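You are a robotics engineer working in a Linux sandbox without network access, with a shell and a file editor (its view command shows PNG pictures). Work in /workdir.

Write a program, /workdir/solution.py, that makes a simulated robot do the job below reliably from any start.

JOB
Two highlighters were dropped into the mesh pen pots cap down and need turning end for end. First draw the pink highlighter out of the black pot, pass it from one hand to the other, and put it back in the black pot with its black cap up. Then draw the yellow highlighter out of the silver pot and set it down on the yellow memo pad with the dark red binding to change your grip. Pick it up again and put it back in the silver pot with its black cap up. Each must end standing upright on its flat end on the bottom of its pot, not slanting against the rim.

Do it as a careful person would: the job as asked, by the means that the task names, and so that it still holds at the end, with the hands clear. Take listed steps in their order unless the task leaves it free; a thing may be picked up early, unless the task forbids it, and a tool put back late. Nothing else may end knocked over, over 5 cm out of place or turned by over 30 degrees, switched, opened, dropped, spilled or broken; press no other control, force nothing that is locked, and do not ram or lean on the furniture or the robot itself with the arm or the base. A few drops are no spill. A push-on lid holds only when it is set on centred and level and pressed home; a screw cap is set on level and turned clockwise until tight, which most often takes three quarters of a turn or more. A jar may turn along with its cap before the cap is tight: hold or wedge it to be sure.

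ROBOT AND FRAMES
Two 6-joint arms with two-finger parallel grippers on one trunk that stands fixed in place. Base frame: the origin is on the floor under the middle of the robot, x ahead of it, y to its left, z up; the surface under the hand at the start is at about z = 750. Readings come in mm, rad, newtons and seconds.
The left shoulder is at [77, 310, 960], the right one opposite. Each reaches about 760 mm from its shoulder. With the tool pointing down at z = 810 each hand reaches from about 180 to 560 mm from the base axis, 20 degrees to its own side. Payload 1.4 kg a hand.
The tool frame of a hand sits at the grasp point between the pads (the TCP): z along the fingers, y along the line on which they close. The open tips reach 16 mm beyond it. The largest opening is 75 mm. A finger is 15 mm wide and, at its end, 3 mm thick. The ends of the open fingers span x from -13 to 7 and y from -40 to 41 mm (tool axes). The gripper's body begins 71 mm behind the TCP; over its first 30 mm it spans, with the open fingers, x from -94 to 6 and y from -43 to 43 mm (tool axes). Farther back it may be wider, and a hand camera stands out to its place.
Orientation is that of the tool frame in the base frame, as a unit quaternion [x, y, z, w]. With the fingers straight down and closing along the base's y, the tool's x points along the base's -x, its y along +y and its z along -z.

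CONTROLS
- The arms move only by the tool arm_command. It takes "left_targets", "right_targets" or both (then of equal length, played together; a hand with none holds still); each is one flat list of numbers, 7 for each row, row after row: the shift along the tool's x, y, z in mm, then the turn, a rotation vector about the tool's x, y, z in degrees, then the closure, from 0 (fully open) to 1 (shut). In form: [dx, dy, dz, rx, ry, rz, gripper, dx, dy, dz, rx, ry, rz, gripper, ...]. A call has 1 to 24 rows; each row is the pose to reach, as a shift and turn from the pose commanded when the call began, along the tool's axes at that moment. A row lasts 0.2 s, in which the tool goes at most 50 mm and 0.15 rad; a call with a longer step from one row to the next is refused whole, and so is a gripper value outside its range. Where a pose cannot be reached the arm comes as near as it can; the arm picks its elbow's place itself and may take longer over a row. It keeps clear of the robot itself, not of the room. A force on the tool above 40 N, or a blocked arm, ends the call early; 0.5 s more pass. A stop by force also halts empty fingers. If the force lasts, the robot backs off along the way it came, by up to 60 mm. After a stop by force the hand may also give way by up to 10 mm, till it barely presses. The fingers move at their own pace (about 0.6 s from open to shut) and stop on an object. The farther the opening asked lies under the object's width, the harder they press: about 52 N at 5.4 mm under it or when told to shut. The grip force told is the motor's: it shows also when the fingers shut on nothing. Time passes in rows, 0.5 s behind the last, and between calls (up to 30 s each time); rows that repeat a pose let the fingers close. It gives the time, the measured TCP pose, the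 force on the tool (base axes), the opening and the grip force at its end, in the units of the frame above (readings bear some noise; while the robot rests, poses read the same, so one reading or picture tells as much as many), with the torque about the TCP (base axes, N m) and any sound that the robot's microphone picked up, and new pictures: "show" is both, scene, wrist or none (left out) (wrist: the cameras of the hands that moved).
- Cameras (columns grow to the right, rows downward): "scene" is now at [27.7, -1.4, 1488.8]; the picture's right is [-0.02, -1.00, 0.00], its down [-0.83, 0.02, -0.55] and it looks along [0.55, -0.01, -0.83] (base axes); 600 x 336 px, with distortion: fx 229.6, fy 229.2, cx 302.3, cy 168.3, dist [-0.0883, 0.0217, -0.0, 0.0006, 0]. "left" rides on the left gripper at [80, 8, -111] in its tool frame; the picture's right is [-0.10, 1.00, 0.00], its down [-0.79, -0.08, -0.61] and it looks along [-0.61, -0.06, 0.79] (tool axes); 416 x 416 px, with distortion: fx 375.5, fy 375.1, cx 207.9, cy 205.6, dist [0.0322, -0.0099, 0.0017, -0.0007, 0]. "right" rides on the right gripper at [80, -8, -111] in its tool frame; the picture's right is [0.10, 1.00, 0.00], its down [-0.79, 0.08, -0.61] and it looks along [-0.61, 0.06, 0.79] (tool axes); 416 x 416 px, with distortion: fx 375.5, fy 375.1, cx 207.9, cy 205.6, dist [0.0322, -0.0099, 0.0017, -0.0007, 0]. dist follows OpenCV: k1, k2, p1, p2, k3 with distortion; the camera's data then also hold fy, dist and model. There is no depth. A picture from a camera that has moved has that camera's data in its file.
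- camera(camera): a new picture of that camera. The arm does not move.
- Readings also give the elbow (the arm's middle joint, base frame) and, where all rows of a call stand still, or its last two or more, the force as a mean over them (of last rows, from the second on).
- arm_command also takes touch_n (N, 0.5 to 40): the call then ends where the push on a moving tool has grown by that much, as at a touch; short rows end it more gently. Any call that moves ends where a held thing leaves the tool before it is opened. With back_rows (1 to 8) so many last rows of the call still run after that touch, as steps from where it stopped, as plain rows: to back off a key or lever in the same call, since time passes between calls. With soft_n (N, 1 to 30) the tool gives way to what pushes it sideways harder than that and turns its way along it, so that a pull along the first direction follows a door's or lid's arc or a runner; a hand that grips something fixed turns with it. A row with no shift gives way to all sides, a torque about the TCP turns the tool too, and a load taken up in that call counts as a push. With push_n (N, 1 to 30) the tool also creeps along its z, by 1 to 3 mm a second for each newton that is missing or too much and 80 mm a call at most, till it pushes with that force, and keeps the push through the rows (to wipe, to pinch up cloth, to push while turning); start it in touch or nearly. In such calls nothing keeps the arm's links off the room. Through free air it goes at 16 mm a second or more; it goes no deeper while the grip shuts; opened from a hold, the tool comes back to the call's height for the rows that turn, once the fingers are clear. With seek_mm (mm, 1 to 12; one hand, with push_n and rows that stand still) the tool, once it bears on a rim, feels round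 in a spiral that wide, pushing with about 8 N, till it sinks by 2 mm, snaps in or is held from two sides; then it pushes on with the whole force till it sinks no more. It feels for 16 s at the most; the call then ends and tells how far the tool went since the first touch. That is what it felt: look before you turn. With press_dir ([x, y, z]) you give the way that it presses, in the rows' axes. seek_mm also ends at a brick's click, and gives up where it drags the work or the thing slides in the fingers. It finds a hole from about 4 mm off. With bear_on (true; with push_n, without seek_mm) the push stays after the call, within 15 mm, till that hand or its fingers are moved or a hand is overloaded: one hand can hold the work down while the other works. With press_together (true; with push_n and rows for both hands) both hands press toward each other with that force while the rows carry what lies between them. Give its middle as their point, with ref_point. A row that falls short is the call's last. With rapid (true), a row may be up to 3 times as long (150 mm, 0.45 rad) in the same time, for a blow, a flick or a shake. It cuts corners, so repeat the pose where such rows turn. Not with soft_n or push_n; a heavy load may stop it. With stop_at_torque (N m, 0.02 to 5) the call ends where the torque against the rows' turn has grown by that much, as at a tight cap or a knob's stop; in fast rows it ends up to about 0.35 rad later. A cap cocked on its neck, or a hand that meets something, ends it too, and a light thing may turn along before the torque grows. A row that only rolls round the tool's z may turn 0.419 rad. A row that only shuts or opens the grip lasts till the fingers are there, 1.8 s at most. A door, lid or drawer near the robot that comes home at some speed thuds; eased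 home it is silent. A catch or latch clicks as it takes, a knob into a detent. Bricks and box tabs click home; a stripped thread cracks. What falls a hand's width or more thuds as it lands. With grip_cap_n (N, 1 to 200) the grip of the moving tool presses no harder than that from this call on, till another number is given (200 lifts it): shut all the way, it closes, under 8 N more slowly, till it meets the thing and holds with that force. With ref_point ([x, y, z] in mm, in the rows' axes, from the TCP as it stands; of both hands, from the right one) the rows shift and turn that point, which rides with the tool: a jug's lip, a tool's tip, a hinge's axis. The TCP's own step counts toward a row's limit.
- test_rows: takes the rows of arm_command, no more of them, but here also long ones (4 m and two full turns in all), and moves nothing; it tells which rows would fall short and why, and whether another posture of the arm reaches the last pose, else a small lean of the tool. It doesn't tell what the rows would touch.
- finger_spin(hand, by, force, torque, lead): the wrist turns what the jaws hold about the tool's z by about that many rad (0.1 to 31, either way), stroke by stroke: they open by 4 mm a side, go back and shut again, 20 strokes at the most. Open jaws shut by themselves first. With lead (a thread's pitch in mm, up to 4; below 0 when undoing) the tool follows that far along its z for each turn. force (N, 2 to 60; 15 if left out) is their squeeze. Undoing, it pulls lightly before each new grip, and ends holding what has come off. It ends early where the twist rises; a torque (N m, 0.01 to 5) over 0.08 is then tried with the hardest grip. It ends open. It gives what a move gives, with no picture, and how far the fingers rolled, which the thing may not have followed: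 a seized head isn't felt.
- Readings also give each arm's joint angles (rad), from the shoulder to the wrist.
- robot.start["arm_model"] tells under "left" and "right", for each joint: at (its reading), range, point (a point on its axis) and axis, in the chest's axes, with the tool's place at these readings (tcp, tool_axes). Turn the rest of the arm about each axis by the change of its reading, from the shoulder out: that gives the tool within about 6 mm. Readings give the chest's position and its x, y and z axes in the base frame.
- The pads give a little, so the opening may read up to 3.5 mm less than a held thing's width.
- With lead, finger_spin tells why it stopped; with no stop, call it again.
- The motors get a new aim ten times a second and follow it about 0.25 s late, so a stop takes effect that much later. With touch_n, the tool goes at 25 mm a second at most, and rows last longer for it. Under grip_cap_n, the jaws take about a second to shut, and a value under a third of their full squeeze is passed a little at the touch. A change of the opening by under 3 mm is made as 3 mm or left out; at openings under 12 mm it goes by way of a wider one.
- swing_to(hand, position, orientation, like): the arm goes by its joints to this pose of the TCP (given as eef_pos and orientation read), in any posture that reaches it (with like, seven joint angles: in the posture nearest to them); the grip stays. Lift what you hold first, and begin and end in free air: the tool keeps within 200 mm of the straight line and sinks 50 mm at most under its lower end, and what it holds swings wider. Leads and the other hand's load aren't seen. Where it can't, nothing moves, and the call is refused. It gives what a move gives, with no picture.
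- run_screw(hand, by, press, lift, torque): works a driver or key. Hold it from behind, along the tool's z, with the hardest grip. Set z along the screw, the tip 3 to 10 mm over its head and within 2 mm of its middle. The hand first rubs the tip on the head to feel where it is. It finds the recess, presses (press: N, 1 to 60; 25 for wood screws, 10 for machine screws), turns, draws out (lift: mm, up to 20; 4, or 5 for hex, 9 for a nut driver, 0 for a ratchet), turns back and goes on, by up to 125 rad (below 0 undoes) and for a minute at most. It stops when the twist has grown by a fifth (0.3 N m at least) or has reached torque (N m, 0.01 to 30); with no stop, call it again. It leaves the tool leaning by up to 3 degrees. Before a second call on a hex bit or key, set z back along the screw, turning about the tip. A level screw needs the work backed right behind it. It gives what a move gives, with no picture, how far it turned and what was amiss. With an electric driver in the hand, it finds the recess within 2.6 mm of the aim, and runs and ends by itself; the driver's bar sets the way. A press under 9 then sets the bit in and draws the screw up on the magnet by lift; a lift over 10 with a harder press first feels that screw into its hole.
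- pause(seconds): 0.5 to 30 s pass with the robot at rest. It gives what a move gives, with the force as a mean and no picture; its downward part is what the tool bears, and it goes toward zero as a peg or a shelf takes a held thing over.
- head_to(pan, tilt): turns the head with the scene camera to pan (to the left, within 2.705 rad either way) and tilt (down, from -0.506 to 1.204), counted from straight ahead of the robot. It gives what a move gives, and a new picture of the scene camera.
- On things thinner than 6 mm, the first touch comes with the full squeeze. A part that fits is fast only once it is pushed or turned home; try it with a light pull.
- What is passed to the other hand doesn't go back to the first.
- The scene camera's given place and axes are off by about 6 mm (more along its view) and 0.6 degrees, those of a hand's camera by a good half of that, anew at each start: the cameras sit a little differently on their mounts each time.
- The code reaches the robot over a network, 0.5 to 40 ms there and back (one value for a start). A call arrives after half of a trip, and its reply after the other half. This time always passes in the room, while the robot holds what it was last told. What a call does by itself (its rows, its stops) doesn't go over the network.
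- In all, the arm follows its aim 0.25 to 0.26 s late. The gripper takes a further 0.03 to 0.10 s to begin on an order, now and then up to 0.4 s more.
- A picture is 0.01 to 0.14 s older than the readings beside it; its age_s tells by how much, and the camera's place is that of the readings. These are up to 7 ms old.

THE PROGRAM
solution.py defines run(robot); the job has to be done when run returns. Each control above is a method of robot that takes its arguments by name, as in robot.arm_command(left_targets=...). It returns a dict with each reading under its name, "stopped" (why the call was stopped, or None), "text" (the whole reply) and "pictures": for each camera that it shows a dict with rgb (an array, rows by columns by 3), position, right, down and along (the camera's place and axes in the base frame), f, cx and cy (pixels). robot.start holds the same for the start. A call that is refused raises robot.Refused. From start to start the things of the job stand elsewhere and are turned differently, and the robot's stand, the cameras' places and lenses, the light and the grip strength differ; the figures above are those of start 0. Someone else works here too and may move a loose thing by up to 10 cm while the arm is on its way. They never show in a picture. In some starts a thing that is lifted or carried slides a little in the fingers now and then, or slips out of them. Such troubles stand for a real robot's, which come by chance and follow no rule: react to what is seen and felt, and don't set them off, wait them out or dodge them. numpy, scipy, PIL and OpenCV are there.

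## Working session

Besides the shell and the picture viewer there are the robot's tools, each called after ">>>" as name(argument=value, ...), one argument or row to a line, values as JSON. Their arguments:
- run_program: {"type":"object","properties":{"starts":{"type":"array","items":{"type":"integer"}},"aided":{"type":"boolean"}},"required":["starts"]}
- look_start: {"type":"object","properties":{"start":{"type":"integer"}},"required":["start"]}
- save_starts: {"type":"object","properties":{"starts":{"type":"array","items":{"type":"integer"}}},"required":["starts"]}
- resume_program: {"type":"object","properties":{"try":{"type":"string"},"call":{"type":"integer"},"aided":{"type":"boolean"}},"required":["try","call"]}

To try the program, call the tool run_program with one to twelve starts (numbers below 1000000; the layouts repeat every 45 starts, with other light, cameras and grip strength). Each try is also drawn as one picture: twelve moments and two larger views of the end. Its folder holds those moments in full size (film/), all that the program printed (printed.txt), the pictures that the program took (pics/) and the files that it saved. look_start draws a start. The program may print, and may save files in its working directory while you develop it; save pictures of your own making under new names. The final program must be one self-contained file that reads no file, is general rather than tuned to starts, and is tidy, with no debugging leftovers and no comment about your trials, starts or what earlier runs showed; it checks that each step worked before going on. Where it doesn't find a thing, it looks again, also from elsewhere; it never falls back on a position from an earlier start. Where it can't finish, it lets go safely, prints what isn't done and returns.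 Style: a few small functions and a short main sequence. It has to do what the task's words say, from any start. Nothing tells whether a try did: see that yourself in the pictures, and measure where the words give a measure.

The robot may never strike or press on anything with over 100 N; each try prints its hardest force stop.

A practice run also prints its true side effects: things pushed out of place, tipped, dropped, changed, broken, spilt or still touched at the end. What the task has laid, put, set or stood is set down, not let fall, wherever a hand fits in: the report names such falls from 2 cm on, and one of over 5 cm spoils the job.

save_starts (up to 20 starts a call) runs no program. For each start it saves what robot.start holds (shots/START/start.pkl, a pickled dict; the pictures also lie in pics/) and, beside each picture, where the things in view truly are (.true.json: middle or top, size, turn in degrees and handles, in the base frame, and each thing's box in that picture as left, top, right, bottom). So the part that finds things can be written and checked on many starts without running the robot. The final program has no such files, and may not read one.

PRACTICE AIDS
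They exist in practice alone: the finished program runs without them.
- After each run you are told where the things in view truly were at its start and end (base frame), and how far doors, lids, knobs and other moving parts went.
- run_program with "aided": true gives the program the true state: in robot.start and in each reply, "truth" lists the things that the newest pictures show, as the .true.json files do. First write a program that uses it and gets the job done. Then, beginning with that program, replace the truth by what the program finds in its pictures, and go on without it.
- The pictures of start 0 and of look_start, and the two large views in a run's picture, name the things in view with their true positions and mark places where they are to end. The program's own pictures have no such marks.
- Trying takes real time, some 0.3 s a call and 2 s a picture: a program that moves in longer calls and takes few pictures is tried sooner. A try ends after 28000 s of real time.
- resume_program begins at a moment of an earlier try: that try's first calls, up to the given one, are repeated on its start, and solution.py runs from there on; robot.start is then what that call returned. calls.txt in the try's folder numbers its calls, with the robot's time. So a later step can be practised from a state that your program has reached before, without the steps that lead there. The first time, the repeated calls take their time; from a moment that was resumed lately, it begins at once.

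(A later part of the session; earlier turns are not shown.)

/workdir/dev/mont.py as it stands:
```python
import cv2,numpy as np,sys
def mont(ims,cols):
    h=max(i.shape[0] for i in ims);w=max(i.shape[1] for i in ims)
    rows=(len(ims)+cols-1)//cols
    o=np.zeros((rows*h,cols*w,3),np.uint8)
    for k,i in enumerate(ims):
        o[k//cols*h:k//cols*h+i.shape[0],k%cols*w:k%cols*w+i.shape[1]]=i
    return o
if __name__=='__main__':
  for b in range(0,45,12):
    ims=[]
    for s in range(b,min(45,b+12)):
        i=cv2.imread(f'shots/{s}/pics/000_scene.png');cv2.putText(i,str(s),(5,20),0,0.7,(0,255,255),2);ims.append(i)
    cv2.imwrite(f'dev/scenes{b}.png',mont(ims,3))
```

View /workdir/dev/scenes0.png

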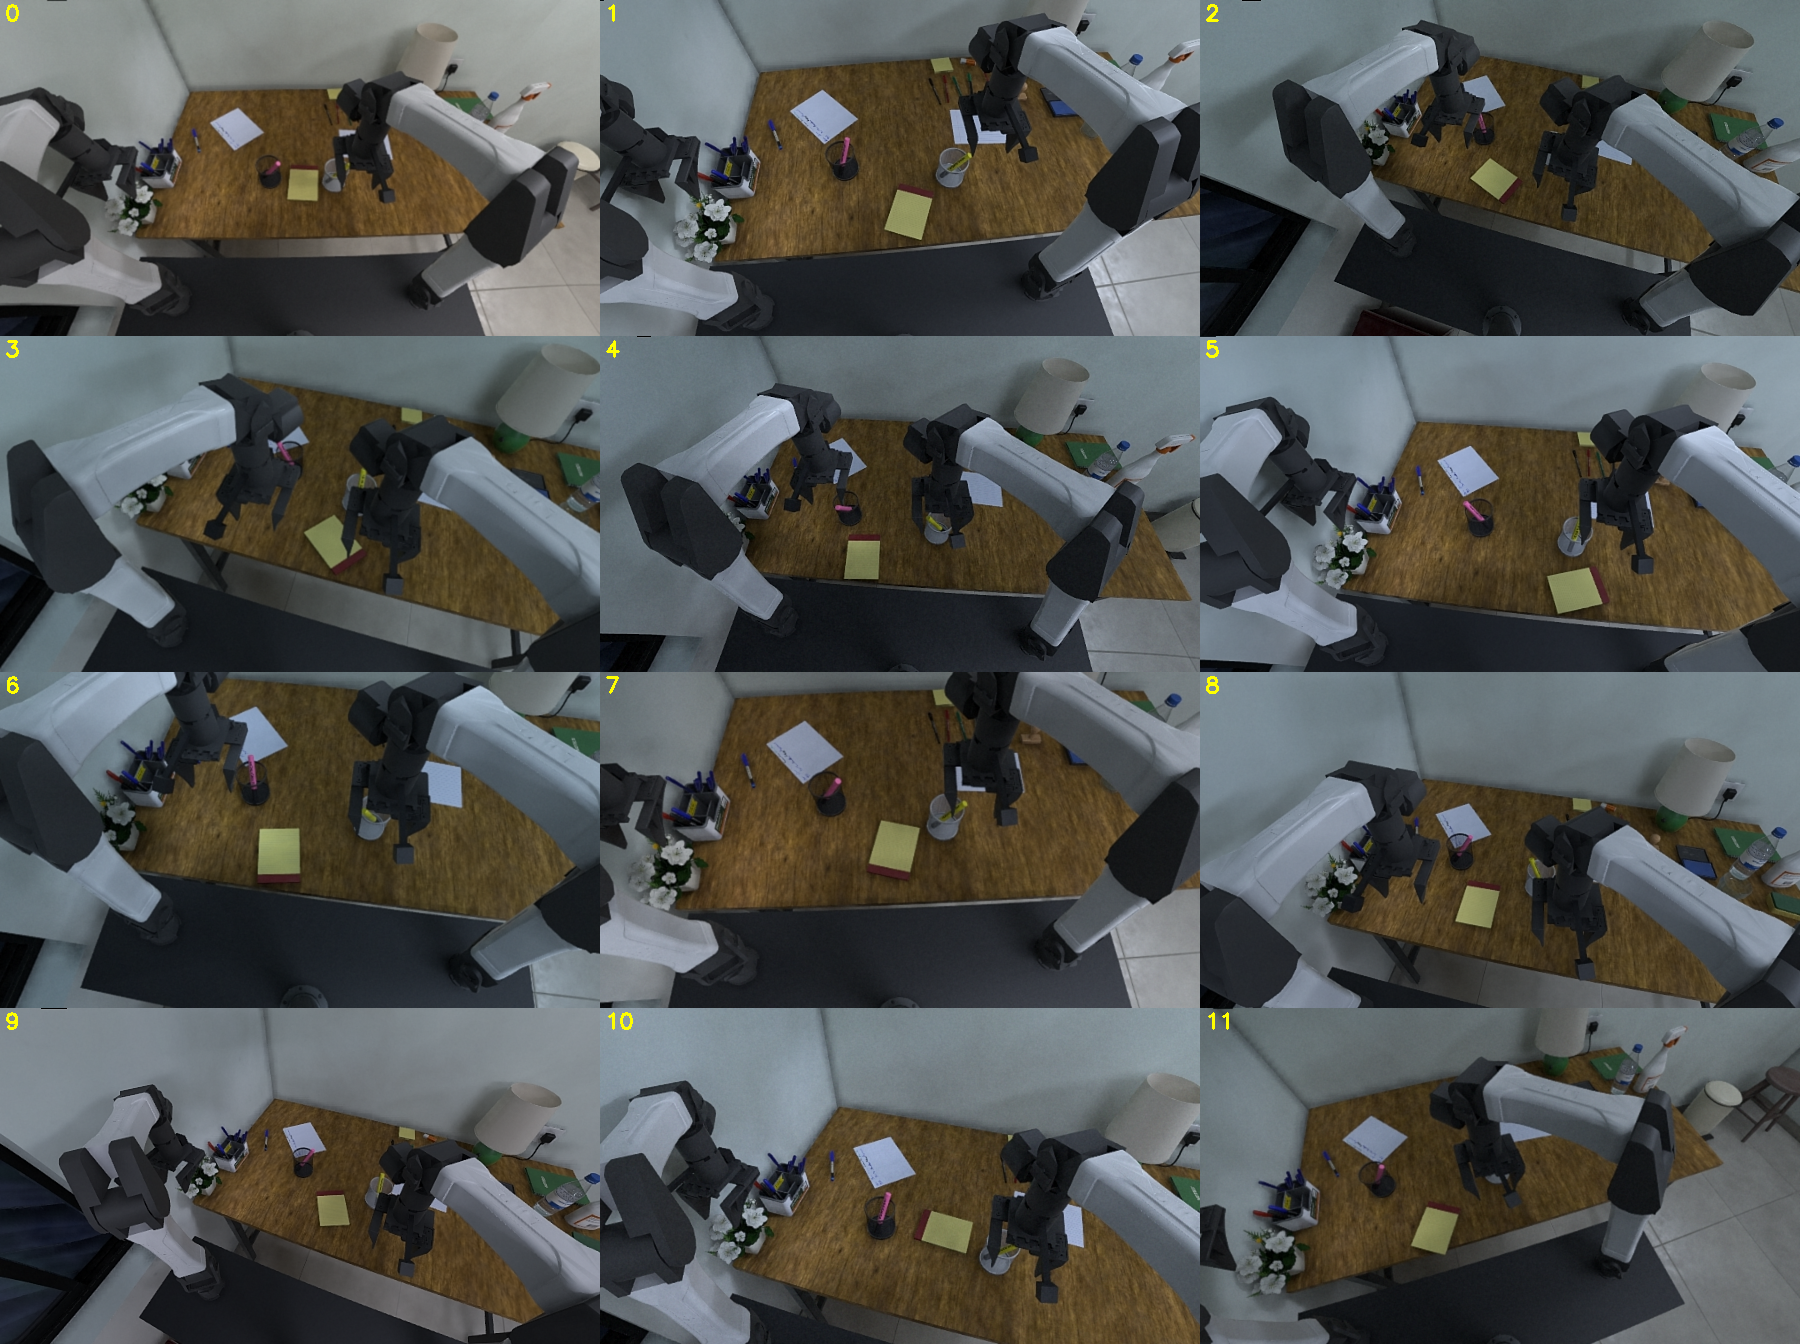

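```bash
cd /workdir; cat > dev/summ2.py <<'E'
import json,pickle,numpy as np
for s in range(45):
    d=pickle.load(open(f'shots/{s}/start.pkl','rb'))
    T=json.load(open(f'shots/{s}/pics/000_scene.true.json'))['things']
    H=sorted([t for t in T if t['name']=='highlighter'],key=lambda t:-t['centre'][1])
    P=[t for t in T if t['name']=='memo pad']
    fl=[t['centre'][:2] for t in T if t['name']=='artificial flower bunch']
    print(s,[ (t['centre'][:2],t['yaw'],t['tilt']) for t in H],[(t['centre'][:2],t['yaw']) for t in P],fl,'f',d['pictures']['scene']['f'],d['pictures']['left']['f'],d['pictures']['left']['rgb'].shape[:2],d['pictures']['scene']['rgb'].shape[:2])
E
python3 dev/summ2.py | sed 's/\.0//g'; python3 - <<'E'
import json
names=set()
for s in range(45):
    for t in json.load(open(f'/workdir/shots/{s}/pics/000_scene.true.json'))['things']: names.add(t['name'])
print(names)
E
cd dev; python3 - <<'E'
import cv2
from mont import mont
ims=[]
for s in range(12):
    i=cv2.imread(f'../shots/{s}/pics/000_right.png');cv2.putText(i,str(s),(5,20),0,0.7,(0,255,255),2);ims.append(i)
cv2.imwrite('r0.png',mont(ims,4))
ims=[]
for s in [2,3,4,6,8,12,13,15,16,17,18,19]:
    i=cv2.imread(f'../shots/{s}/pics/000_left.png');cv2.putText(i,str(s),(5,20),0,0.7,(0,255,255),2);ims.append(i)
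cv2.imwrite('l0.png',mont(ims,4))
E
```

```text
0 [([467, 94], 163, 150), ([450, -138], -169, 149)] [([452, -19], -94)] [[307, 511]] f 229.6 375.5 (416, 416) (336, 600)
1 [([462, 130], -132, 150), ([400, -188], -169, 149)] [([300, -48], -112)] [[257, 461]] f 271.9 375.5 (416, 416) (336, 600)
2 [([530, 238], -49, 150), ([498, -18], 58, 149)] [([356, 133], 157)] [[307, 561]] f 232.9 375.5 (416, 416) (336, 600)
3 [([611, 228], -12, 150), ([552, -6], -74, 149)] [([397, 25], 139)] [[357, 561]] f 298.5 375.5 (416, 416) (336, 600)
4 [([417, 222], 67, 150), ([378, -75], 18, 149)] [([280, 152], -86)] [[257, 561]] f 238 375.5 (416, 416) (336, 600)
5 [([451, 138], -11, 150), ([422, -156], -94, 149)] [([276, -169], -163)] [[257, 461]] f 262.4 375.5 (416, 416) (336, 600)
6 [([476, 209], -83, 150), ([399, -107], 45, 149)] [([289, 110], 99)] [[257, 511]] f 299.5 375.5 (416, 416) (336, 600)
7 [([482, 161], 167, 150), ([400, -138], -169, 149)] [([338, 1], 75)] [[257, 511]] f 305.7 375.5 (416, 416) (336, 600)
8 [([610, 258], -163, 150), ([554, 3], -19, 149)] [([457, 166], -89)] [[357, 561]] f 278.2 375.5 (416, 416) (336, 600)
9 [([607, 242], -152, 150), ([570, -61], -66, 149)] [([471, 83], -66)] [[357, 561]] f 231.6 375.5 (416, 416) (336, 600)
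10 [([482, 191], -111, 150), ([450, -138], -169, 149)] [([508, 18], -4)] [[307, 511]] f 301.3 375.5 (416, 416) (336, 600)
11 [([510, 238], 171, 150), ([450, -138], -169, 149)] [([322, 98], -120)] [[307, 511]] f 251.7 375.5 (416, 416) (336, 600)
12 [([550, 257], -56, 150), ([500, -88], -169, 149)] [([382, 143], -177)] [[357, 561]] f 279.1 375.5 (416, 416) (336, 600)
13 [([502, 81], -92, 150), ([461, -142], -164, 149)] [([332, 132], 51)] [[307, 511]] f 241.1 375.5 (416, 416) (336, 600)
14 [([447, 46], 60, 150), ([405, -137], 138, 149)] [([263, 41], 83)] [[257, 461]] f 287.1 375.5 (416, 416) (336, 600)
15 [([546, 105], -148, 150), ([530, -43], -35, 149)] [([389, 131], -96)] [[357, 561]] f 268.6 375.5 (416, 416) (336, 600)
16 [([539, 255], 129, 150), ([473, -57], -143, 149)] [([361, 111], 2)] [[307, 561]] f 261.2 375.5 (416, 416) (336, 600)
17 [([479, 90], 5, 150), ([450, -138], -169, 149)] [([338, 9], -178)] [[307, 511]] f 233.3 375.5 (416, 416) (336, 600)
18 [([513, 169], -154, 150), ([486, -119], 66, 149)] [([314, -87], -66)] [[307, 511]] f 302.3 375.5 (416, 416) (336, 600)
19 [([448, 202], -110, 150), ([400, -138], -169, 149)] [([268, 15], 56)] [[257, 511]] f 268 375.5 (416, 416) (336, 600)
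20 [([503, 143], -154, 150), ([432, -124], 18, 149)] [([347, 118], -85)] [[307, 511]] f 224 375.5 (416, 416) (336, 600)
21 [([480, 276], -11, 150), ([450, -88], -169, 149)] [([377, 90], -96)] [[307, 561]] f 296.6 375.5 (416, 416) (336, 600)
22 [([518, 254], -17, 150), ([393, -70], -103, 149)] [([350, 100], 104)] [[307, 511]] f 241.2 375.5 (416, 416) (336, 600)
23 [([490, 64], 104, 150), ([446, -105], 129, 149)] [([339, 77], -47)] [[307, 511]] f 306.3 375.5 (416, 416) (336, 600)
24 [([530, 117], 31, 150), ([450, -138], -169, 149)] [([366, 106], 1)] [[307, 511]] f 251.6 375.5 (416, 416) (336, 600)
25 [([428, 221], 1, 150), ([370, -92], -168, 149)] [([338, 71], -97)] [[257, 561]] f 229.4 375.5 (416, 416) (336, 600)
26 [([502, 150], 12, 150), ([453, -77], 88, 149)] [([273, -124], 81)] [[257, 461]] f 236.9 375.5 (416, 416) (336, 600)
27 [([482, 198], 77, 150), ([450, -138], -169, 149)] [([340, 66], 108)] [[307, 511]] f 303.5 375.5 (416, 416) (336, 600)
28 [([556, 245], -154, 150), ([518, -19], -83, 149)] [([319, 63], -163)] [[307, 561]] f 304.6 375.5 (416, 416) (336, 600)
29 [([429, 260], 103, 150), ([400, -88], -169, 149)] [([375, 112], 50)] [[257, 561]] f 280.3 375.5 (416, 416) (336, 600)
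30 [([531, 136], 66, 150), ([500, -88], -169, 149)] [([368, 64], 51)] [[357, 561]] f 239.9 375.5 (416, 416) (336, 600)
31 [([502, 219], -121, 150), ([450, -138], -169, 149)] [([351, 107], 3)] [[307, 511]] f 280.7 375.5 (416, 416) (336, 600)
32 [([594, 238], -176, 150), ([571, -71], -134, 149)] [([365, 51], 79)] [[357, 561]] f 223.7 375.5 (416, 416) (336, 600)
33 [([474, 200], 105, 150), ([450, -138], -169, 149)] [([332, 137], -137)] [[307, 511]] f 245.4 375.5 (416, 416) (336, 600)
34 [([550, 256], 135, 150), ([500, -88], -169, 149)] [([563, 55], 78)] [[357, 561]] f 227.5 375.5 (416, 416) (336, 600)
35 [([449, 62], -88, 150), ([400, -188], -169, 149)] [([293, -27], 152)] [[257, 461]] f 278.9 375.5 (416, 416) (336, 600)
36 [([530, 134], 127, 150), ([433, -96], 153, 149)] [([347, 130], 66)] [[307, 511]] f 288.7 375.5 (416, 416) (336, 600)
37 [([453, 99], -10, 150), ([423, -27], -95, 149)] [([266, -114], -8)] [[257, 511]] f 221.6 375.5 (416, 416) (336, 600)
38 [([533, 253], -65, 150), ([466, -116], 179, 149)] [([306, -73], 96)] [[307, 511]] f 268.2 375.5 (416, 416) (336, 600)
39 [([521, 265], 0, 150), ([500, -88], -169, 149)] [([554, 30], 88)] [[357, 561]] f 258.8 375.5 (416, 416) (336, 600)
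40 [([522, 182], 106, 150), ([515, -76], -116, 149)] [([362, 20], 161)] [[307, 511]] f 255.2 375.5 (416, 416) (336, 600)
41 [([508, 306], 9, 150), ([478, -87], -172, 149)] [([392, 87], 159)] [[357, 561]] f 306 375.5 (416, 416) (336, 600)
42 [([523, 149], -150, 150), ([450, -138], -169, 149)] [([313, 11], -71)] [[307, 511]] f 255.7 375.5 (416, 416) (336, 600)
43 [([458, 136], -31, 150), ([404, -93], 87, 149)] [([308, 100], 176)] [[257, 511]] f 258.5 375.5 (416, 416) (336, 600)
44 [([428, 157], 12, 150), ([398, -82], 171, 149)] [([254, 9], -177)] [[257, 511]] f 225.1 375.5 (416, 416) (336, 600)
{'artificial flower bunch', 'pen pot', 'black-capped marker', 'red-capped marker', 'pen stand', 'highlighter cap', 'ballpoint cap', 'highlighter', 'marker cap', 'flower pot', 'blue-capped marker', 'memo pad', 'pen pot spare'}
```

View /workdir/dev/r0.png

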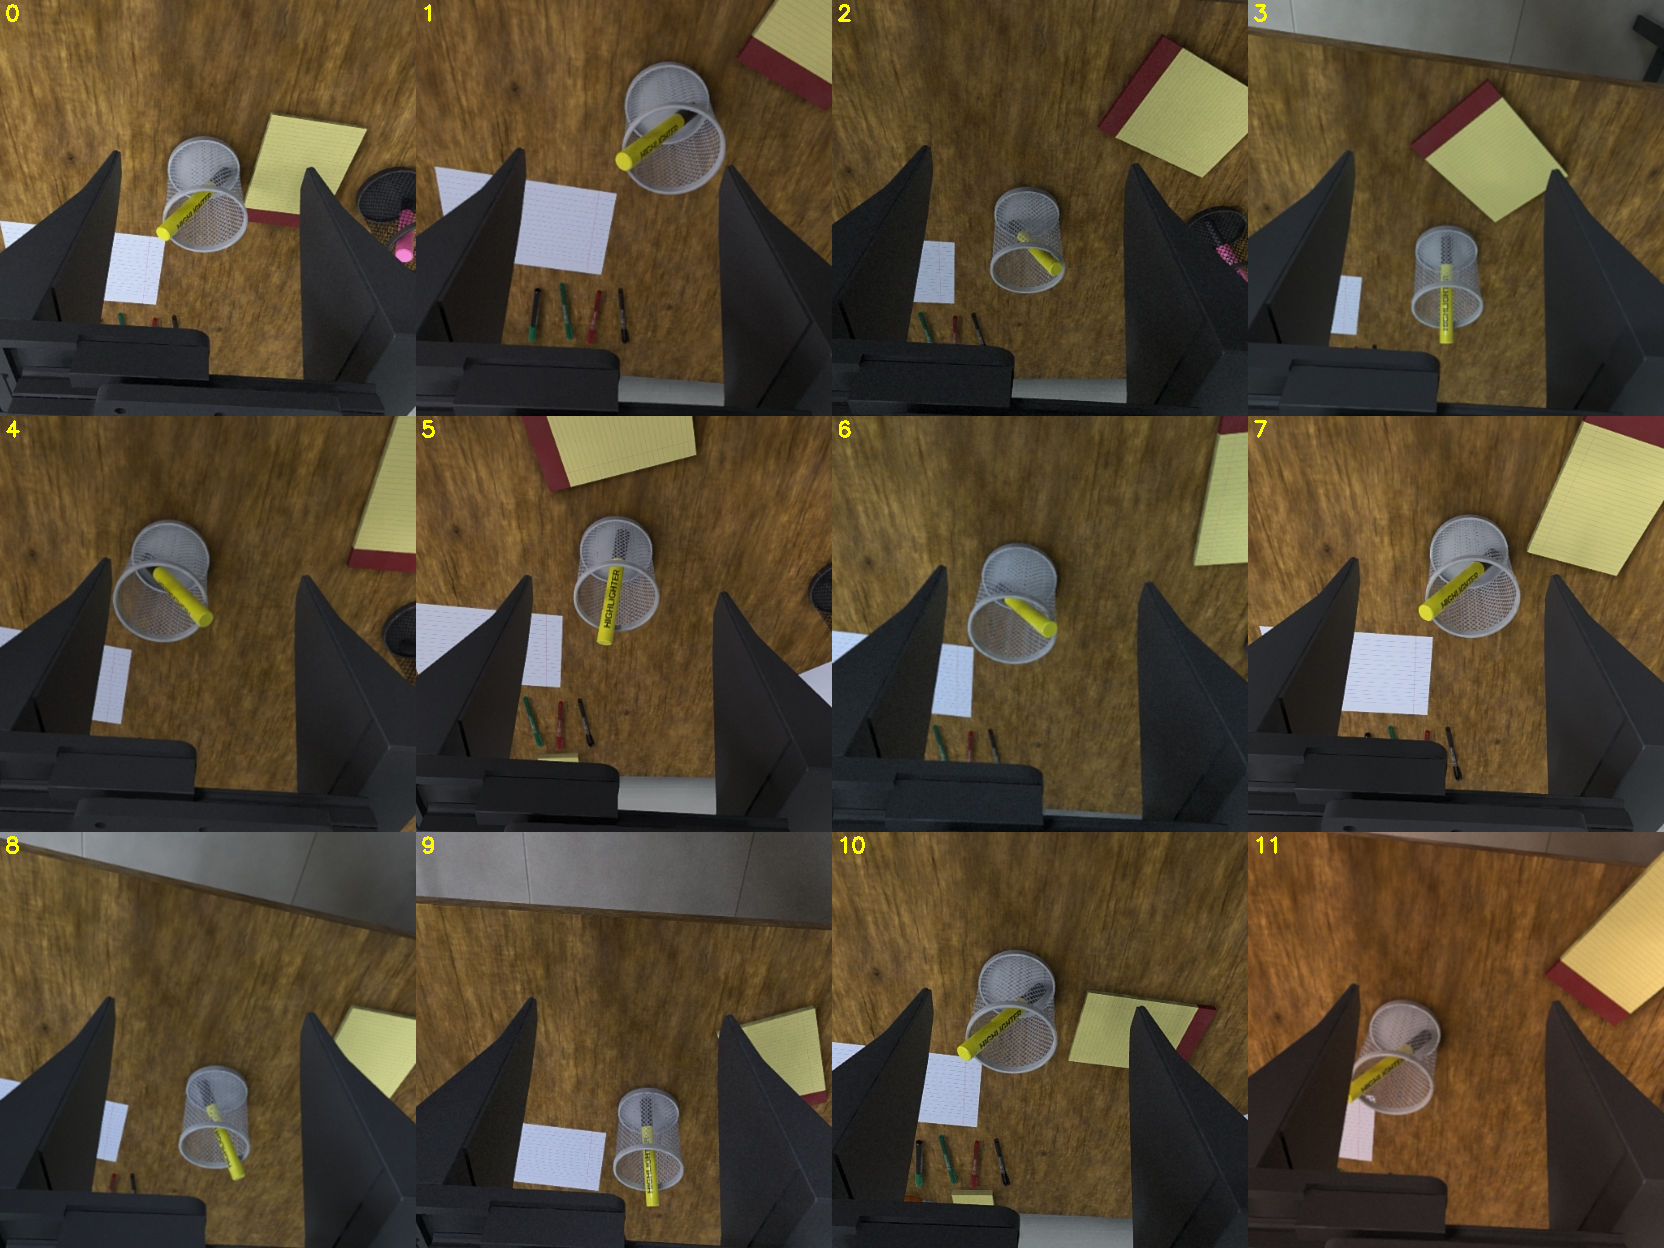

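View /workdir/dev/l0.png

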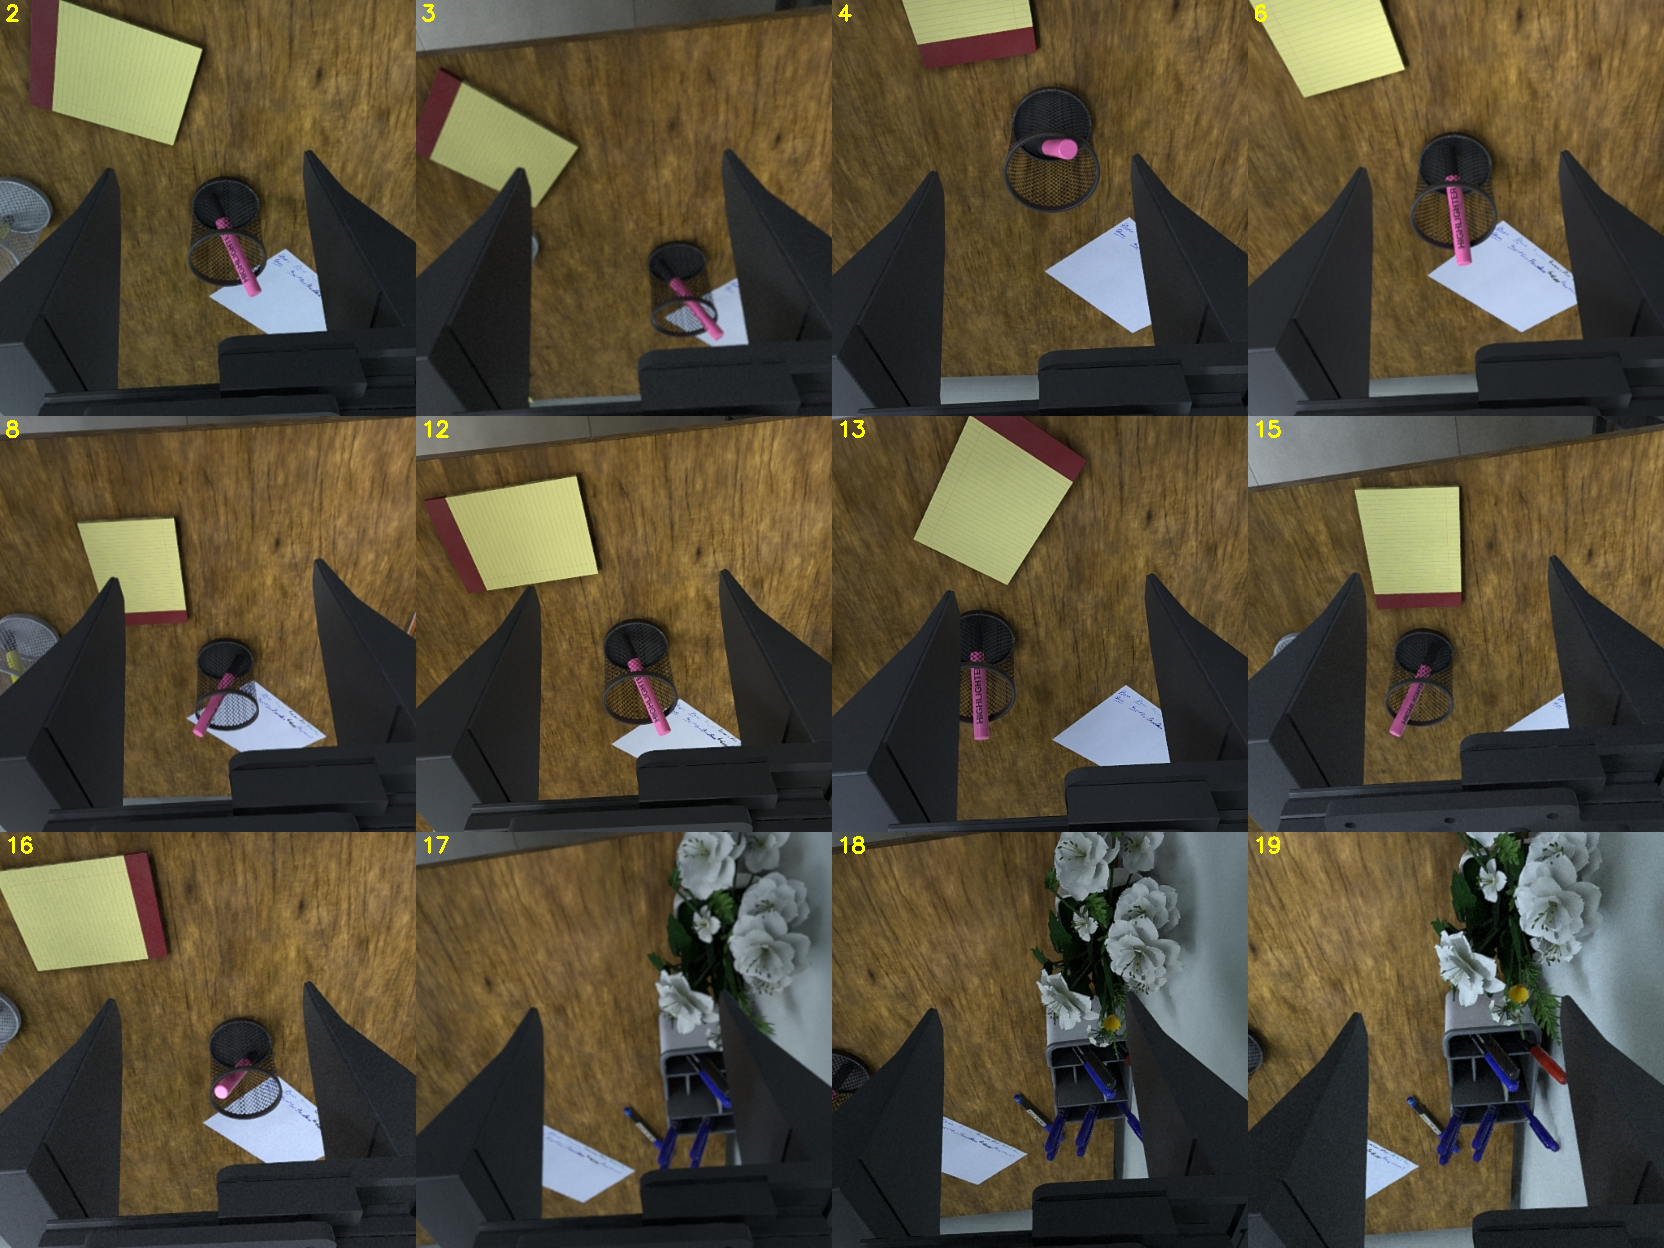

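```bash
cd /workdir/dev; cat > kin0.py <<'E'
import pickle,numpy as np
from scipy.spatial.transform import Rotation as Rot
np.set_printoptions(precision=2,suppress=True,linewidth=200)
def fk(m,q):
    R=np.eye(3);t=np.zeros(3);pts=[];axs=[]
    for a,p,ax,qq in zip(m['at'],m['point'],m['axis'],q):
        p=np.array(p);ax=np.array(ax)
        pts.append(R@p+t);axs.append(R@ax)
        if np.linalg.norm(ax)<.5: continue
        r=Rot.from_rotvec(ax/np.linalg.norm(ax)*(qq-a)).as_matrix()
        t=t+R@(p-r@p);R=R@r
    return R@np.array(m['tcp'])+t,R@np.array(m['tool_axes']).T,np.array(pts),np.array(axs)
for s in (0,1,7):
  d=pickle.load(open(f'../shots/{s}/start.pkl','rb'))
  for h in('left','right'):
    m=d['arm_model'][h]
    p,R,pts,axs=fk(m,[0,0,0,np.pi/2,0,np.pi/2,0])
    print(s,h,p,R.T.ravel());
    if s<2: print(np.c_[pts,axs])
E
python3 kin0.py
python3 - <<'E'
import cv2
from mont import mont
a=cv2.imread('../shots/1/pics/000_right.png')[50:210,180:340]
b=cv2.imread('../shots/4/pics/000_left.png')[70:230,140:300]
c=cv2.imread('../shots/5/pics/000_right.png')[85:245,120:280]
cv2.imwrite('z.png',mont([cv2.resize(i,None,fx=3.5,fy=3.5,interpolation=cv2.INTER_CUBIC) for i in(a,b,c)],3))
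E
```

```text
0 left [565.32 300.02 280.01] [ 0.  0. -1. -0.  1.  0.  1.  0.  0.]
[[ 60.   300.   -40.9    0.     0.    -1.  ]
 [ 79.97 299.99   0.    -0.     1.     0.  ]
 [ 79.97 299.99   0.     0.     0.     0.  ]
 [ 80.01 299.92 263.97  -0.     1.     0.  ]
 [324.98 299.96 324.04  -0.     1.     0.  ]
 [399.   300.07 363.52  -0.    -0.     1.  ]
 [434.29 300.03 324.03  -1.    -0.    -0.  ]]
0 right [ 565.28 -299.99  279.99] [-0.  0. -1. -0.  1.  0.  1.  0. -0.]
[[  60.   -300.    -40.9     0.      0.      1.  ]
 [  79.95 -299.98    0.     -0.      1.      0.  ]
 [  79.95 -299.98    0.      0.      0.      0.  ]
 [  79.97 -299.96  264.02   -0.      1.     -0.  ]
 [ 325.05 -299.98  323.95   -0.      1.     -0.  ]
 [ 399.05 -299.98  363.46   -0.     -0.     -1.  ]
 [ 434.35 -299.92  323.91    1.      0.     -0.  ]]
1 left [565.29 300.02 279.98] [-0. -0. -1.  0.  1. -0.  1. -0. -0.]
[[ 60.   300.   -40.9    0.     0.    -1.  ]
 [ 79.99 299.95  -0.     0.     1.     0.  ]
 [ 79.99 299.95  -0.     0.     0.     0.  ]
 [ 79.99 299.99 264.02   0.     1.    -0.  ]
 [324.99 299.95 323.98   0.     1.     0.  ]
 [398.99 300.03 363.47   0.    -0.     1.  ]
 [434.29 299.93 324.02  -1.     0.     0.  ]]
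1 right [ 565.29 -299.98  280.01] [ 0. -0. -1.  0.  1. -0.  1. -0.  0.]
[[  60.   -300.    -40.9     0.      0.      1.  ]
 [  80.01 -299.97    0.      0.      1.      0.  ]
 [  80.01 -299.97    0.      0.      0.      0.  ]
 [  80.01 -299.99  263.98    0.      1.     -0.  ]
 [ 324.98 -299.98  323.99    0.      1.      0.  ]
 [ 398.93 -300.05  363.57    0.     -0.     -1.  ]
 [ 434.28 -300.04  323.98    1.     -0.      0.  ]]
7 left [565.31 300.03 279.95] [ 0.  0. -1. -0.  1. -0.  1.  0.  0.]
7 right [ 565.32 -300.02  280.05] [ 0.  0. -1. -0.  1.  0.  1.  0.  0.]
```

View /workdir/dev/z.png

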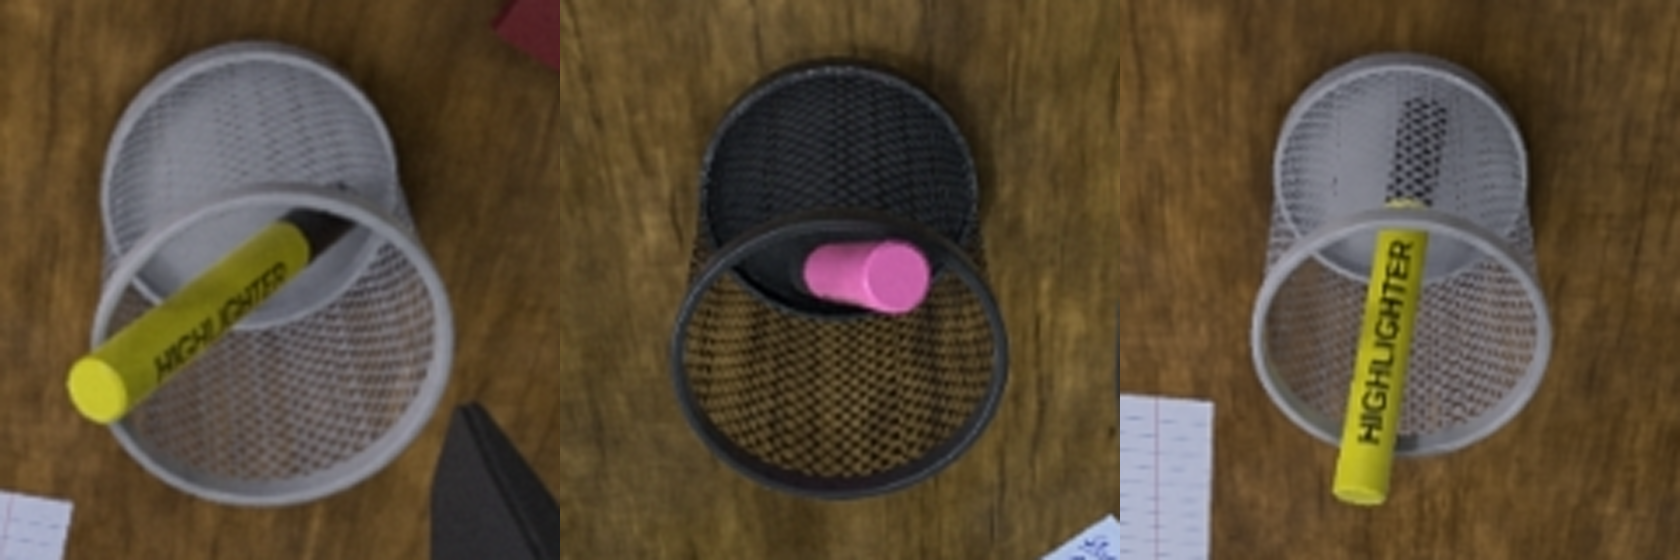

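```bash
cd /workdir/dev; cat > kin.py <<'E'
import numpy as np
from scipy.spatial.transform import Rotation as Rot
SIDE={'left':1,'right':-1}
LO=np.array([-2.583,-1.535,0.035,-1.535,0.035,-2.059]);HI=np.array([3.019,2.059,3.054,1.535,3.106,2.059])
def rx(a): return Rot.from_rotvec([a,0,0]).as_matrix()
def ry(a): return Rot.from_rotvec([0,a,0]).as_matrix()
def rz(a): return Rot.from_rotvec([0,0,a]).as_matrix()
R0=np.array([[0,0,1.],[0,1,0],[-1,0,0]])
def pose(R,p):
    T=np.eye(4);T[:3,:3]=R;T[:3,3]=p;return T
def fk(hand,q):
    s=SIDE[hand];A=rz(-s*q[0]);p=np.array([60,300*s,960.])+A@[20,0,0]
    B=A@ry(q[1]);p=p+B@[0,0,264];C=B@ry(q[2]-np.pi/2);p=p+C@[245,0,60]
    D=C@ry(q[3]);p=p+D@[74,0,0];R=D@rz(s*(q[4]-np.pi/2))@rx(-s*q[5])@R0
    return pose(R,p+R@[44,0,166.3])
def ik(hand,T):
    s=SIDE[hand];R=T[:3,:3];w=T[:3,3]-R@[44,0,166.3]-[60,300*s,960]
    yaw=np.arctan2(w[1],w[0]);M=rz(-yaw)@R@R0.T
    z=M[:,0];pitch=np.arctan2(-z[2],z[0]);side=np.arcsin(z[1])
    N=rz(-side)@ry(-pitch)@M;roll=np.arctan2(N[2,1],N[1,1])
    r=np.hypot(w[0],w[1])-20-74*np.cos(pitch);h=w[2]+74*np.sin(pitch)
    L=np.hypot(245,60);d=np.hypot(r,h);c=(d*d-264**2-L*L)/(2*264*L)
    if c>1: return None
    bend=np.arccos(c);q2=np.arctan2(r,h)-np.arctan2(L*np.sin(bend),264+L*c);q3=bend+np.arctan2(60,245)
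    q=np.array([-s*yaw,q2,q3,pitch-q2-q3+np.pi/2,np.pi/2+s*side,-s*roll])
    return q if (q>LO).all() and (q<HI).all() else None
def meas(r,h): return pose(Rot.from_quat(r[h+'_orientation']).as_matrix(),r[h+'_eef_pos'])
def joints(r,h): return np.delete(r[h+'_joint angles'],2)
def diff(A,B):
    "B in A's axes: mm, deg"
    D=np.linalg.inv(A)@B;return np.r_[D[:3,3],np.degrees(Rot.from_matrix(D[:3,:3]).as_rotvec())]
def look(target,zdir,xhint,back=0):
    z=np.array(zdir,float);z/=np.linalg.norm(z);x=np.array(xhint,float);x-=z*(x@z);x/=np.linalg.norm(x)
    return pose(np.c_[x,np.cross(z,x),z],np.array(target)-back*z)
if __name__=='__main__':
    import pickle
    np.set_printoptions(precision=2,suppress=True,linewidth=200)
    for s in range(5):
        d=pickle.load(open(f'../shots/{s}/start.pkl','rb'))
        for h in SIDE: print(diff(meas(d,h),fk(h,joints(d,h))),ik(h,meas(d,h))-joints(d,h))
    for h in SIDE:
        q=np.array([.3,.5,1.2,.4,2.2,-1.]);print(ik(h,fk(h,q)))
E
python3 kin.py
cat > ../solution.py <<'E'
import sys,os,pickle,time
sys.path.insert(0,'/workdir/dev')
from kin import *
np.set_printoptions(precision=1,suppress=True,linewidth=200)
def run(robot):
    print(os.getcwd())
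    last=[robot.start];cmd={h:meas(robot.start,h) for h in SIDE};log=[]
    def go(h,T,grip=0,show=None,hold=1):
        q0=ik(h,cmd[h]);q1=ik(h,T);assert q1 is not None,T
        n=1
        while True:
            P=[fk(h,q0+(q1-q0)*k/n) for k in range(n+1)]
            D=np.array([diff(a,b) for a,b in zip(P,P[1:])])
            if np.linalg.norm(D[:,:3],axis=1).max()<40 and np.linalg.norm(D[:,3:],axis=1).max()<8:break
            n+=1
        P=P[1:]+[T]*hold
        while P:
            part,P=P[:24],P[24:]
            rows=[float(v) for p in part for v in np.r_[diff(cmd[h],p),grip]]
            kw={'show':show} if show and not P else {}
            t=time.time()
            r=robot.arm_command(**{h+'_targets':rows},**kw);cmd[h]=part[-1]
        M=meas(r,h)
        print(h,'t',r['t'],'err base',M[:3,3]-T[:3,3],'rot',diff(T,M)[3:],'dq',np.degrees(joints(r,h)-q1),'F',r[h+'_force'],r['stopped'],round(time.time()-t,2))
        log.append(r);last[0]=r
        return r
    print(robot.test_rows(left_targets=[0,0,0,0,0,0,0,2000,0,0,0,0,0,0]))
    r=go('right',look([300,-330,1000],[0,0,-1],[-1,0,0]));print(r['text'])
    go('left',look([330,330,1000],[0,0,-1],[-1,0,0]))
    r=robot.head_to(pan=0,tilt=1.0);print(r['text']);log.append(r)
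    tr=r['truth'];print(tr)
    tr=tr['things'] if isinstance(tr,dict) else tr
    pens=sorted([t['centre'] for t in tr if t['name']=='highlighter'],key=lambda c:-c[1])
    for h,c in zip(('left','right'),pens):
        c=np.array([c[0],c[1],830.]);s=SIDE[h]
        yaw=np.arctan2(c[1]-300*s,c[0]-60)
        for tilt,side,roll,back in [(0,0,0,120),(20,0,0,110),(45,0,0,110),(70,0,0,110),(20,0,70,110),(20,0,-70,110),(20,-35*s,0,110),(20,35*s,0,110),(20,0,0,110)]:
            R=rz(yaw)@ry(np.radians(90-tilt))@rz(np.radians(side))@rx(np.radians(roll))@R0
            T=pose(R,c-back*R[:,2]);T[2,3]=max(T[2,3],905)
            if ik(h,T) is None: print('no ik',tilt,side,roll);continue
            go(h,T,show='wrist')
        for d in [1,1,1,1,1,1,-1,-1,-1,-1,-1,-1]:
            T=cmd[h].copy();T[1,3]+=d;go(h,T,hold=0)
        for d in [1,1,1,1,1,1,-1,-1,-1,-1,-1,-1]:
            T=cmd[h].copy();T[2,3]+=d;go(h,T,hold=0)
        go(h,look([330,330*s,1000],[0,0,-1],[-1,0,0]))
    # one hand looks at the other
    go('left',look([380,90,950],[0,0,-1],[0,1,0]))
    for g in (0,):
        go('right',look([390,-150,960],[0,.8,-.3],[0,-.3,-1]),show='both')
    go('left',look([380,90,950],[0,0,-1],[-1,0,0]));log.append(robot.camera(camera='right'))
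    go('left',look([380,90,950],[0,0,-1],[-1,0,0]),grip=0.8,show='wrist',hold=4);log.append(robot.camera(camera='right'))
    go('left',look([380,90,950],[0,0,-1],[0,1,0]),grip=0.8);log.append(robot.camera(camera='right'))
    pickle.dump(log,open('log.pkl','wb'))
E
```

```text
[-0.11 -0.3  -0.12  0.02  0.01 -0.  ] [-0. -0.  0. -0.  0. -0.]
[ 0.24  0.1   0.11  0.09  0.01 -0.06] [-0. -0. -0. -0. -0. -0.]
[-0.28 -0.12  0.11 -0.04  0.03 -0.  ] [-0. -0.  0.  0. -0. -0.]
[-0.12  0.13 -0.08 -0.06  0.01 -0.  ] [ 0. -0.  0. -0.  0.  0.]
[-0.   -0.13 -0.31  0.16 -0.04 -0.11] [ 0.  0.  0.  0.  0. -0.]
[-0.35 -0.08 -0.14  0.09 -0.03  0.12] [ 0. -0.  0. -0. -0. -0.]
[ 0.44 -0.14 -0.21 -0.01  0.06 -0.06] [-0.  0.  0. -0.  0. -0.]
[-0.13  0.24 -0.07 -0.13 -0.04  0.11] [ 0.  0. -0.  0.  0. -0.]
[-0.34 -0.12 -0.31  0.07 -0.13  0.  ] [0. 0. 0. 0. 0. 0.]
[-0.31  0.03  0.09  0.02 -0.07  0.06] [ 0. -0.  0.  0. -0. -0.]
[ 0.3  0.5  1.2  0.4  2.2 -1. ]
[ 0.3  0.5  1.2  0.4  2.2 -1. ]
```

>>> run_program(
  starts=[0],
  aided=true,
)

```text
start 0: the program crashed; ended at 0 s after 1 calls; force stops 0; side effects: none; picture: runs/005_start0/film.png
truly, at the start (base frame, mm): highlighter middle [467.0, 94.0, 816.0], turned 163.0 degrees; pen pot top [469.0, 103.0, 754.0], turned 163.0 degrees; highlighter middle [450.0, -138.0, 815.0], turned -169.0 degrees; memo pad middle [452.0, -19.0, 754.0], turned -94.0 degrees; artificial flower bunch middle [307.0, 511.0, 852.0], turned 4.0 degrees; marker cap middle [442.0, 515.0, 862.0], turned 83.0 degrees; marker cap middle [456.0, 515.0, 862.0], turned 90.0 degrees; flower pot middle [323.0, 528.0, 781.0], turned 4.0 degrees; marker cap middle [453.0, 557.0, 861.0], turned 180.0 degrees; black-capped marker middle [443.0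, 496.0, 814.0], turned 83.0 degrees; pen pot middle [450.0, -130.0, 799.0], turned 0.0 degrees; blue-capped marker middle [456.0, 496.0, 814.0], turned 90.0 degrees; red-capped marker middle [454.0, 538.0, 814.0], turned 180.0 degrees; highlighter cap middle [450.0, -113.0, 773.0], turned -169.0 degrees; ballpoint cap middle [541.0, 459.0, 865.0], turned 90.0 degrees; ballpoint cap middle [541.0, 495.0, 862.0], turned 89.0 degrees
truly, at the end (base frame, mm): highlighter middle [467.0, 94.0, 816.0], turned 163.0 degrees; pen pot top [469.0, 103.0, 754.0], turned 163.0 degrees; highlighter middle [450.0, -138.0, 815.0], turned -169.0 degrees; memo pad middle [452.0, -19.0, 754.0], turned -94.0 degrees; artificial flower bunch middle [307.0, 511.0, 852.0], turned 4.0 degrees; marker cap middle [442.0, 515.0, 862.0], turned 83.0 degrees; marker cap middle [456.0, 515.0, 862.0], turned 90.0 degrees; flower pot middle [323.0, 528.0, 781.0], turned 4.0 degrees; marker cap middle [453.0, 557.0, 861.0], turned 180.0 degrees; black-capped marker middle [443.0, 496.0, 814.0], turned 83.0 degrees; pen pot middle [450.0, -130.0, 799.0], turned 0.0 degrees; blue-capped marker middle [456.0, 496.0, 814.0], turned 90.0 degrees; red-capped marker middle [454.0, 538.0, 814.0], turned 180.0 degrees; highlighter cap middle [450.0, -113.0, 773.0], turned -169.0 degrees; ballpoint cap middle [541.0, 459.0, 865.0], turned 90.0 degrees; ballpoint cap middle [541.0, 495.0, 862.0], turned 89.0 degrees
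/workdir/runs/005_start0
Traceback (most recent call last):
  File "solution.py", line 27, in run
    print(robot.test_rows(left_targets=[0,0,0,0,0,0,0,2000,0,0,0,0,0,0]))
          ~~~~~~~~~~~~~~~^^^^^^^^^^^^^^^^^^^^^^^^^^^^^^^^^^^^^^^^^^^^^^^
Refused: 2000 is not a number from -1500 to 1500
```

```bash
cd /workdir; sed -i 's/0,0,0,0,0,0,0,2000,0/0,0,0,0,0,0,0,-900,0/' solution.py
```

```text
(no output)
```

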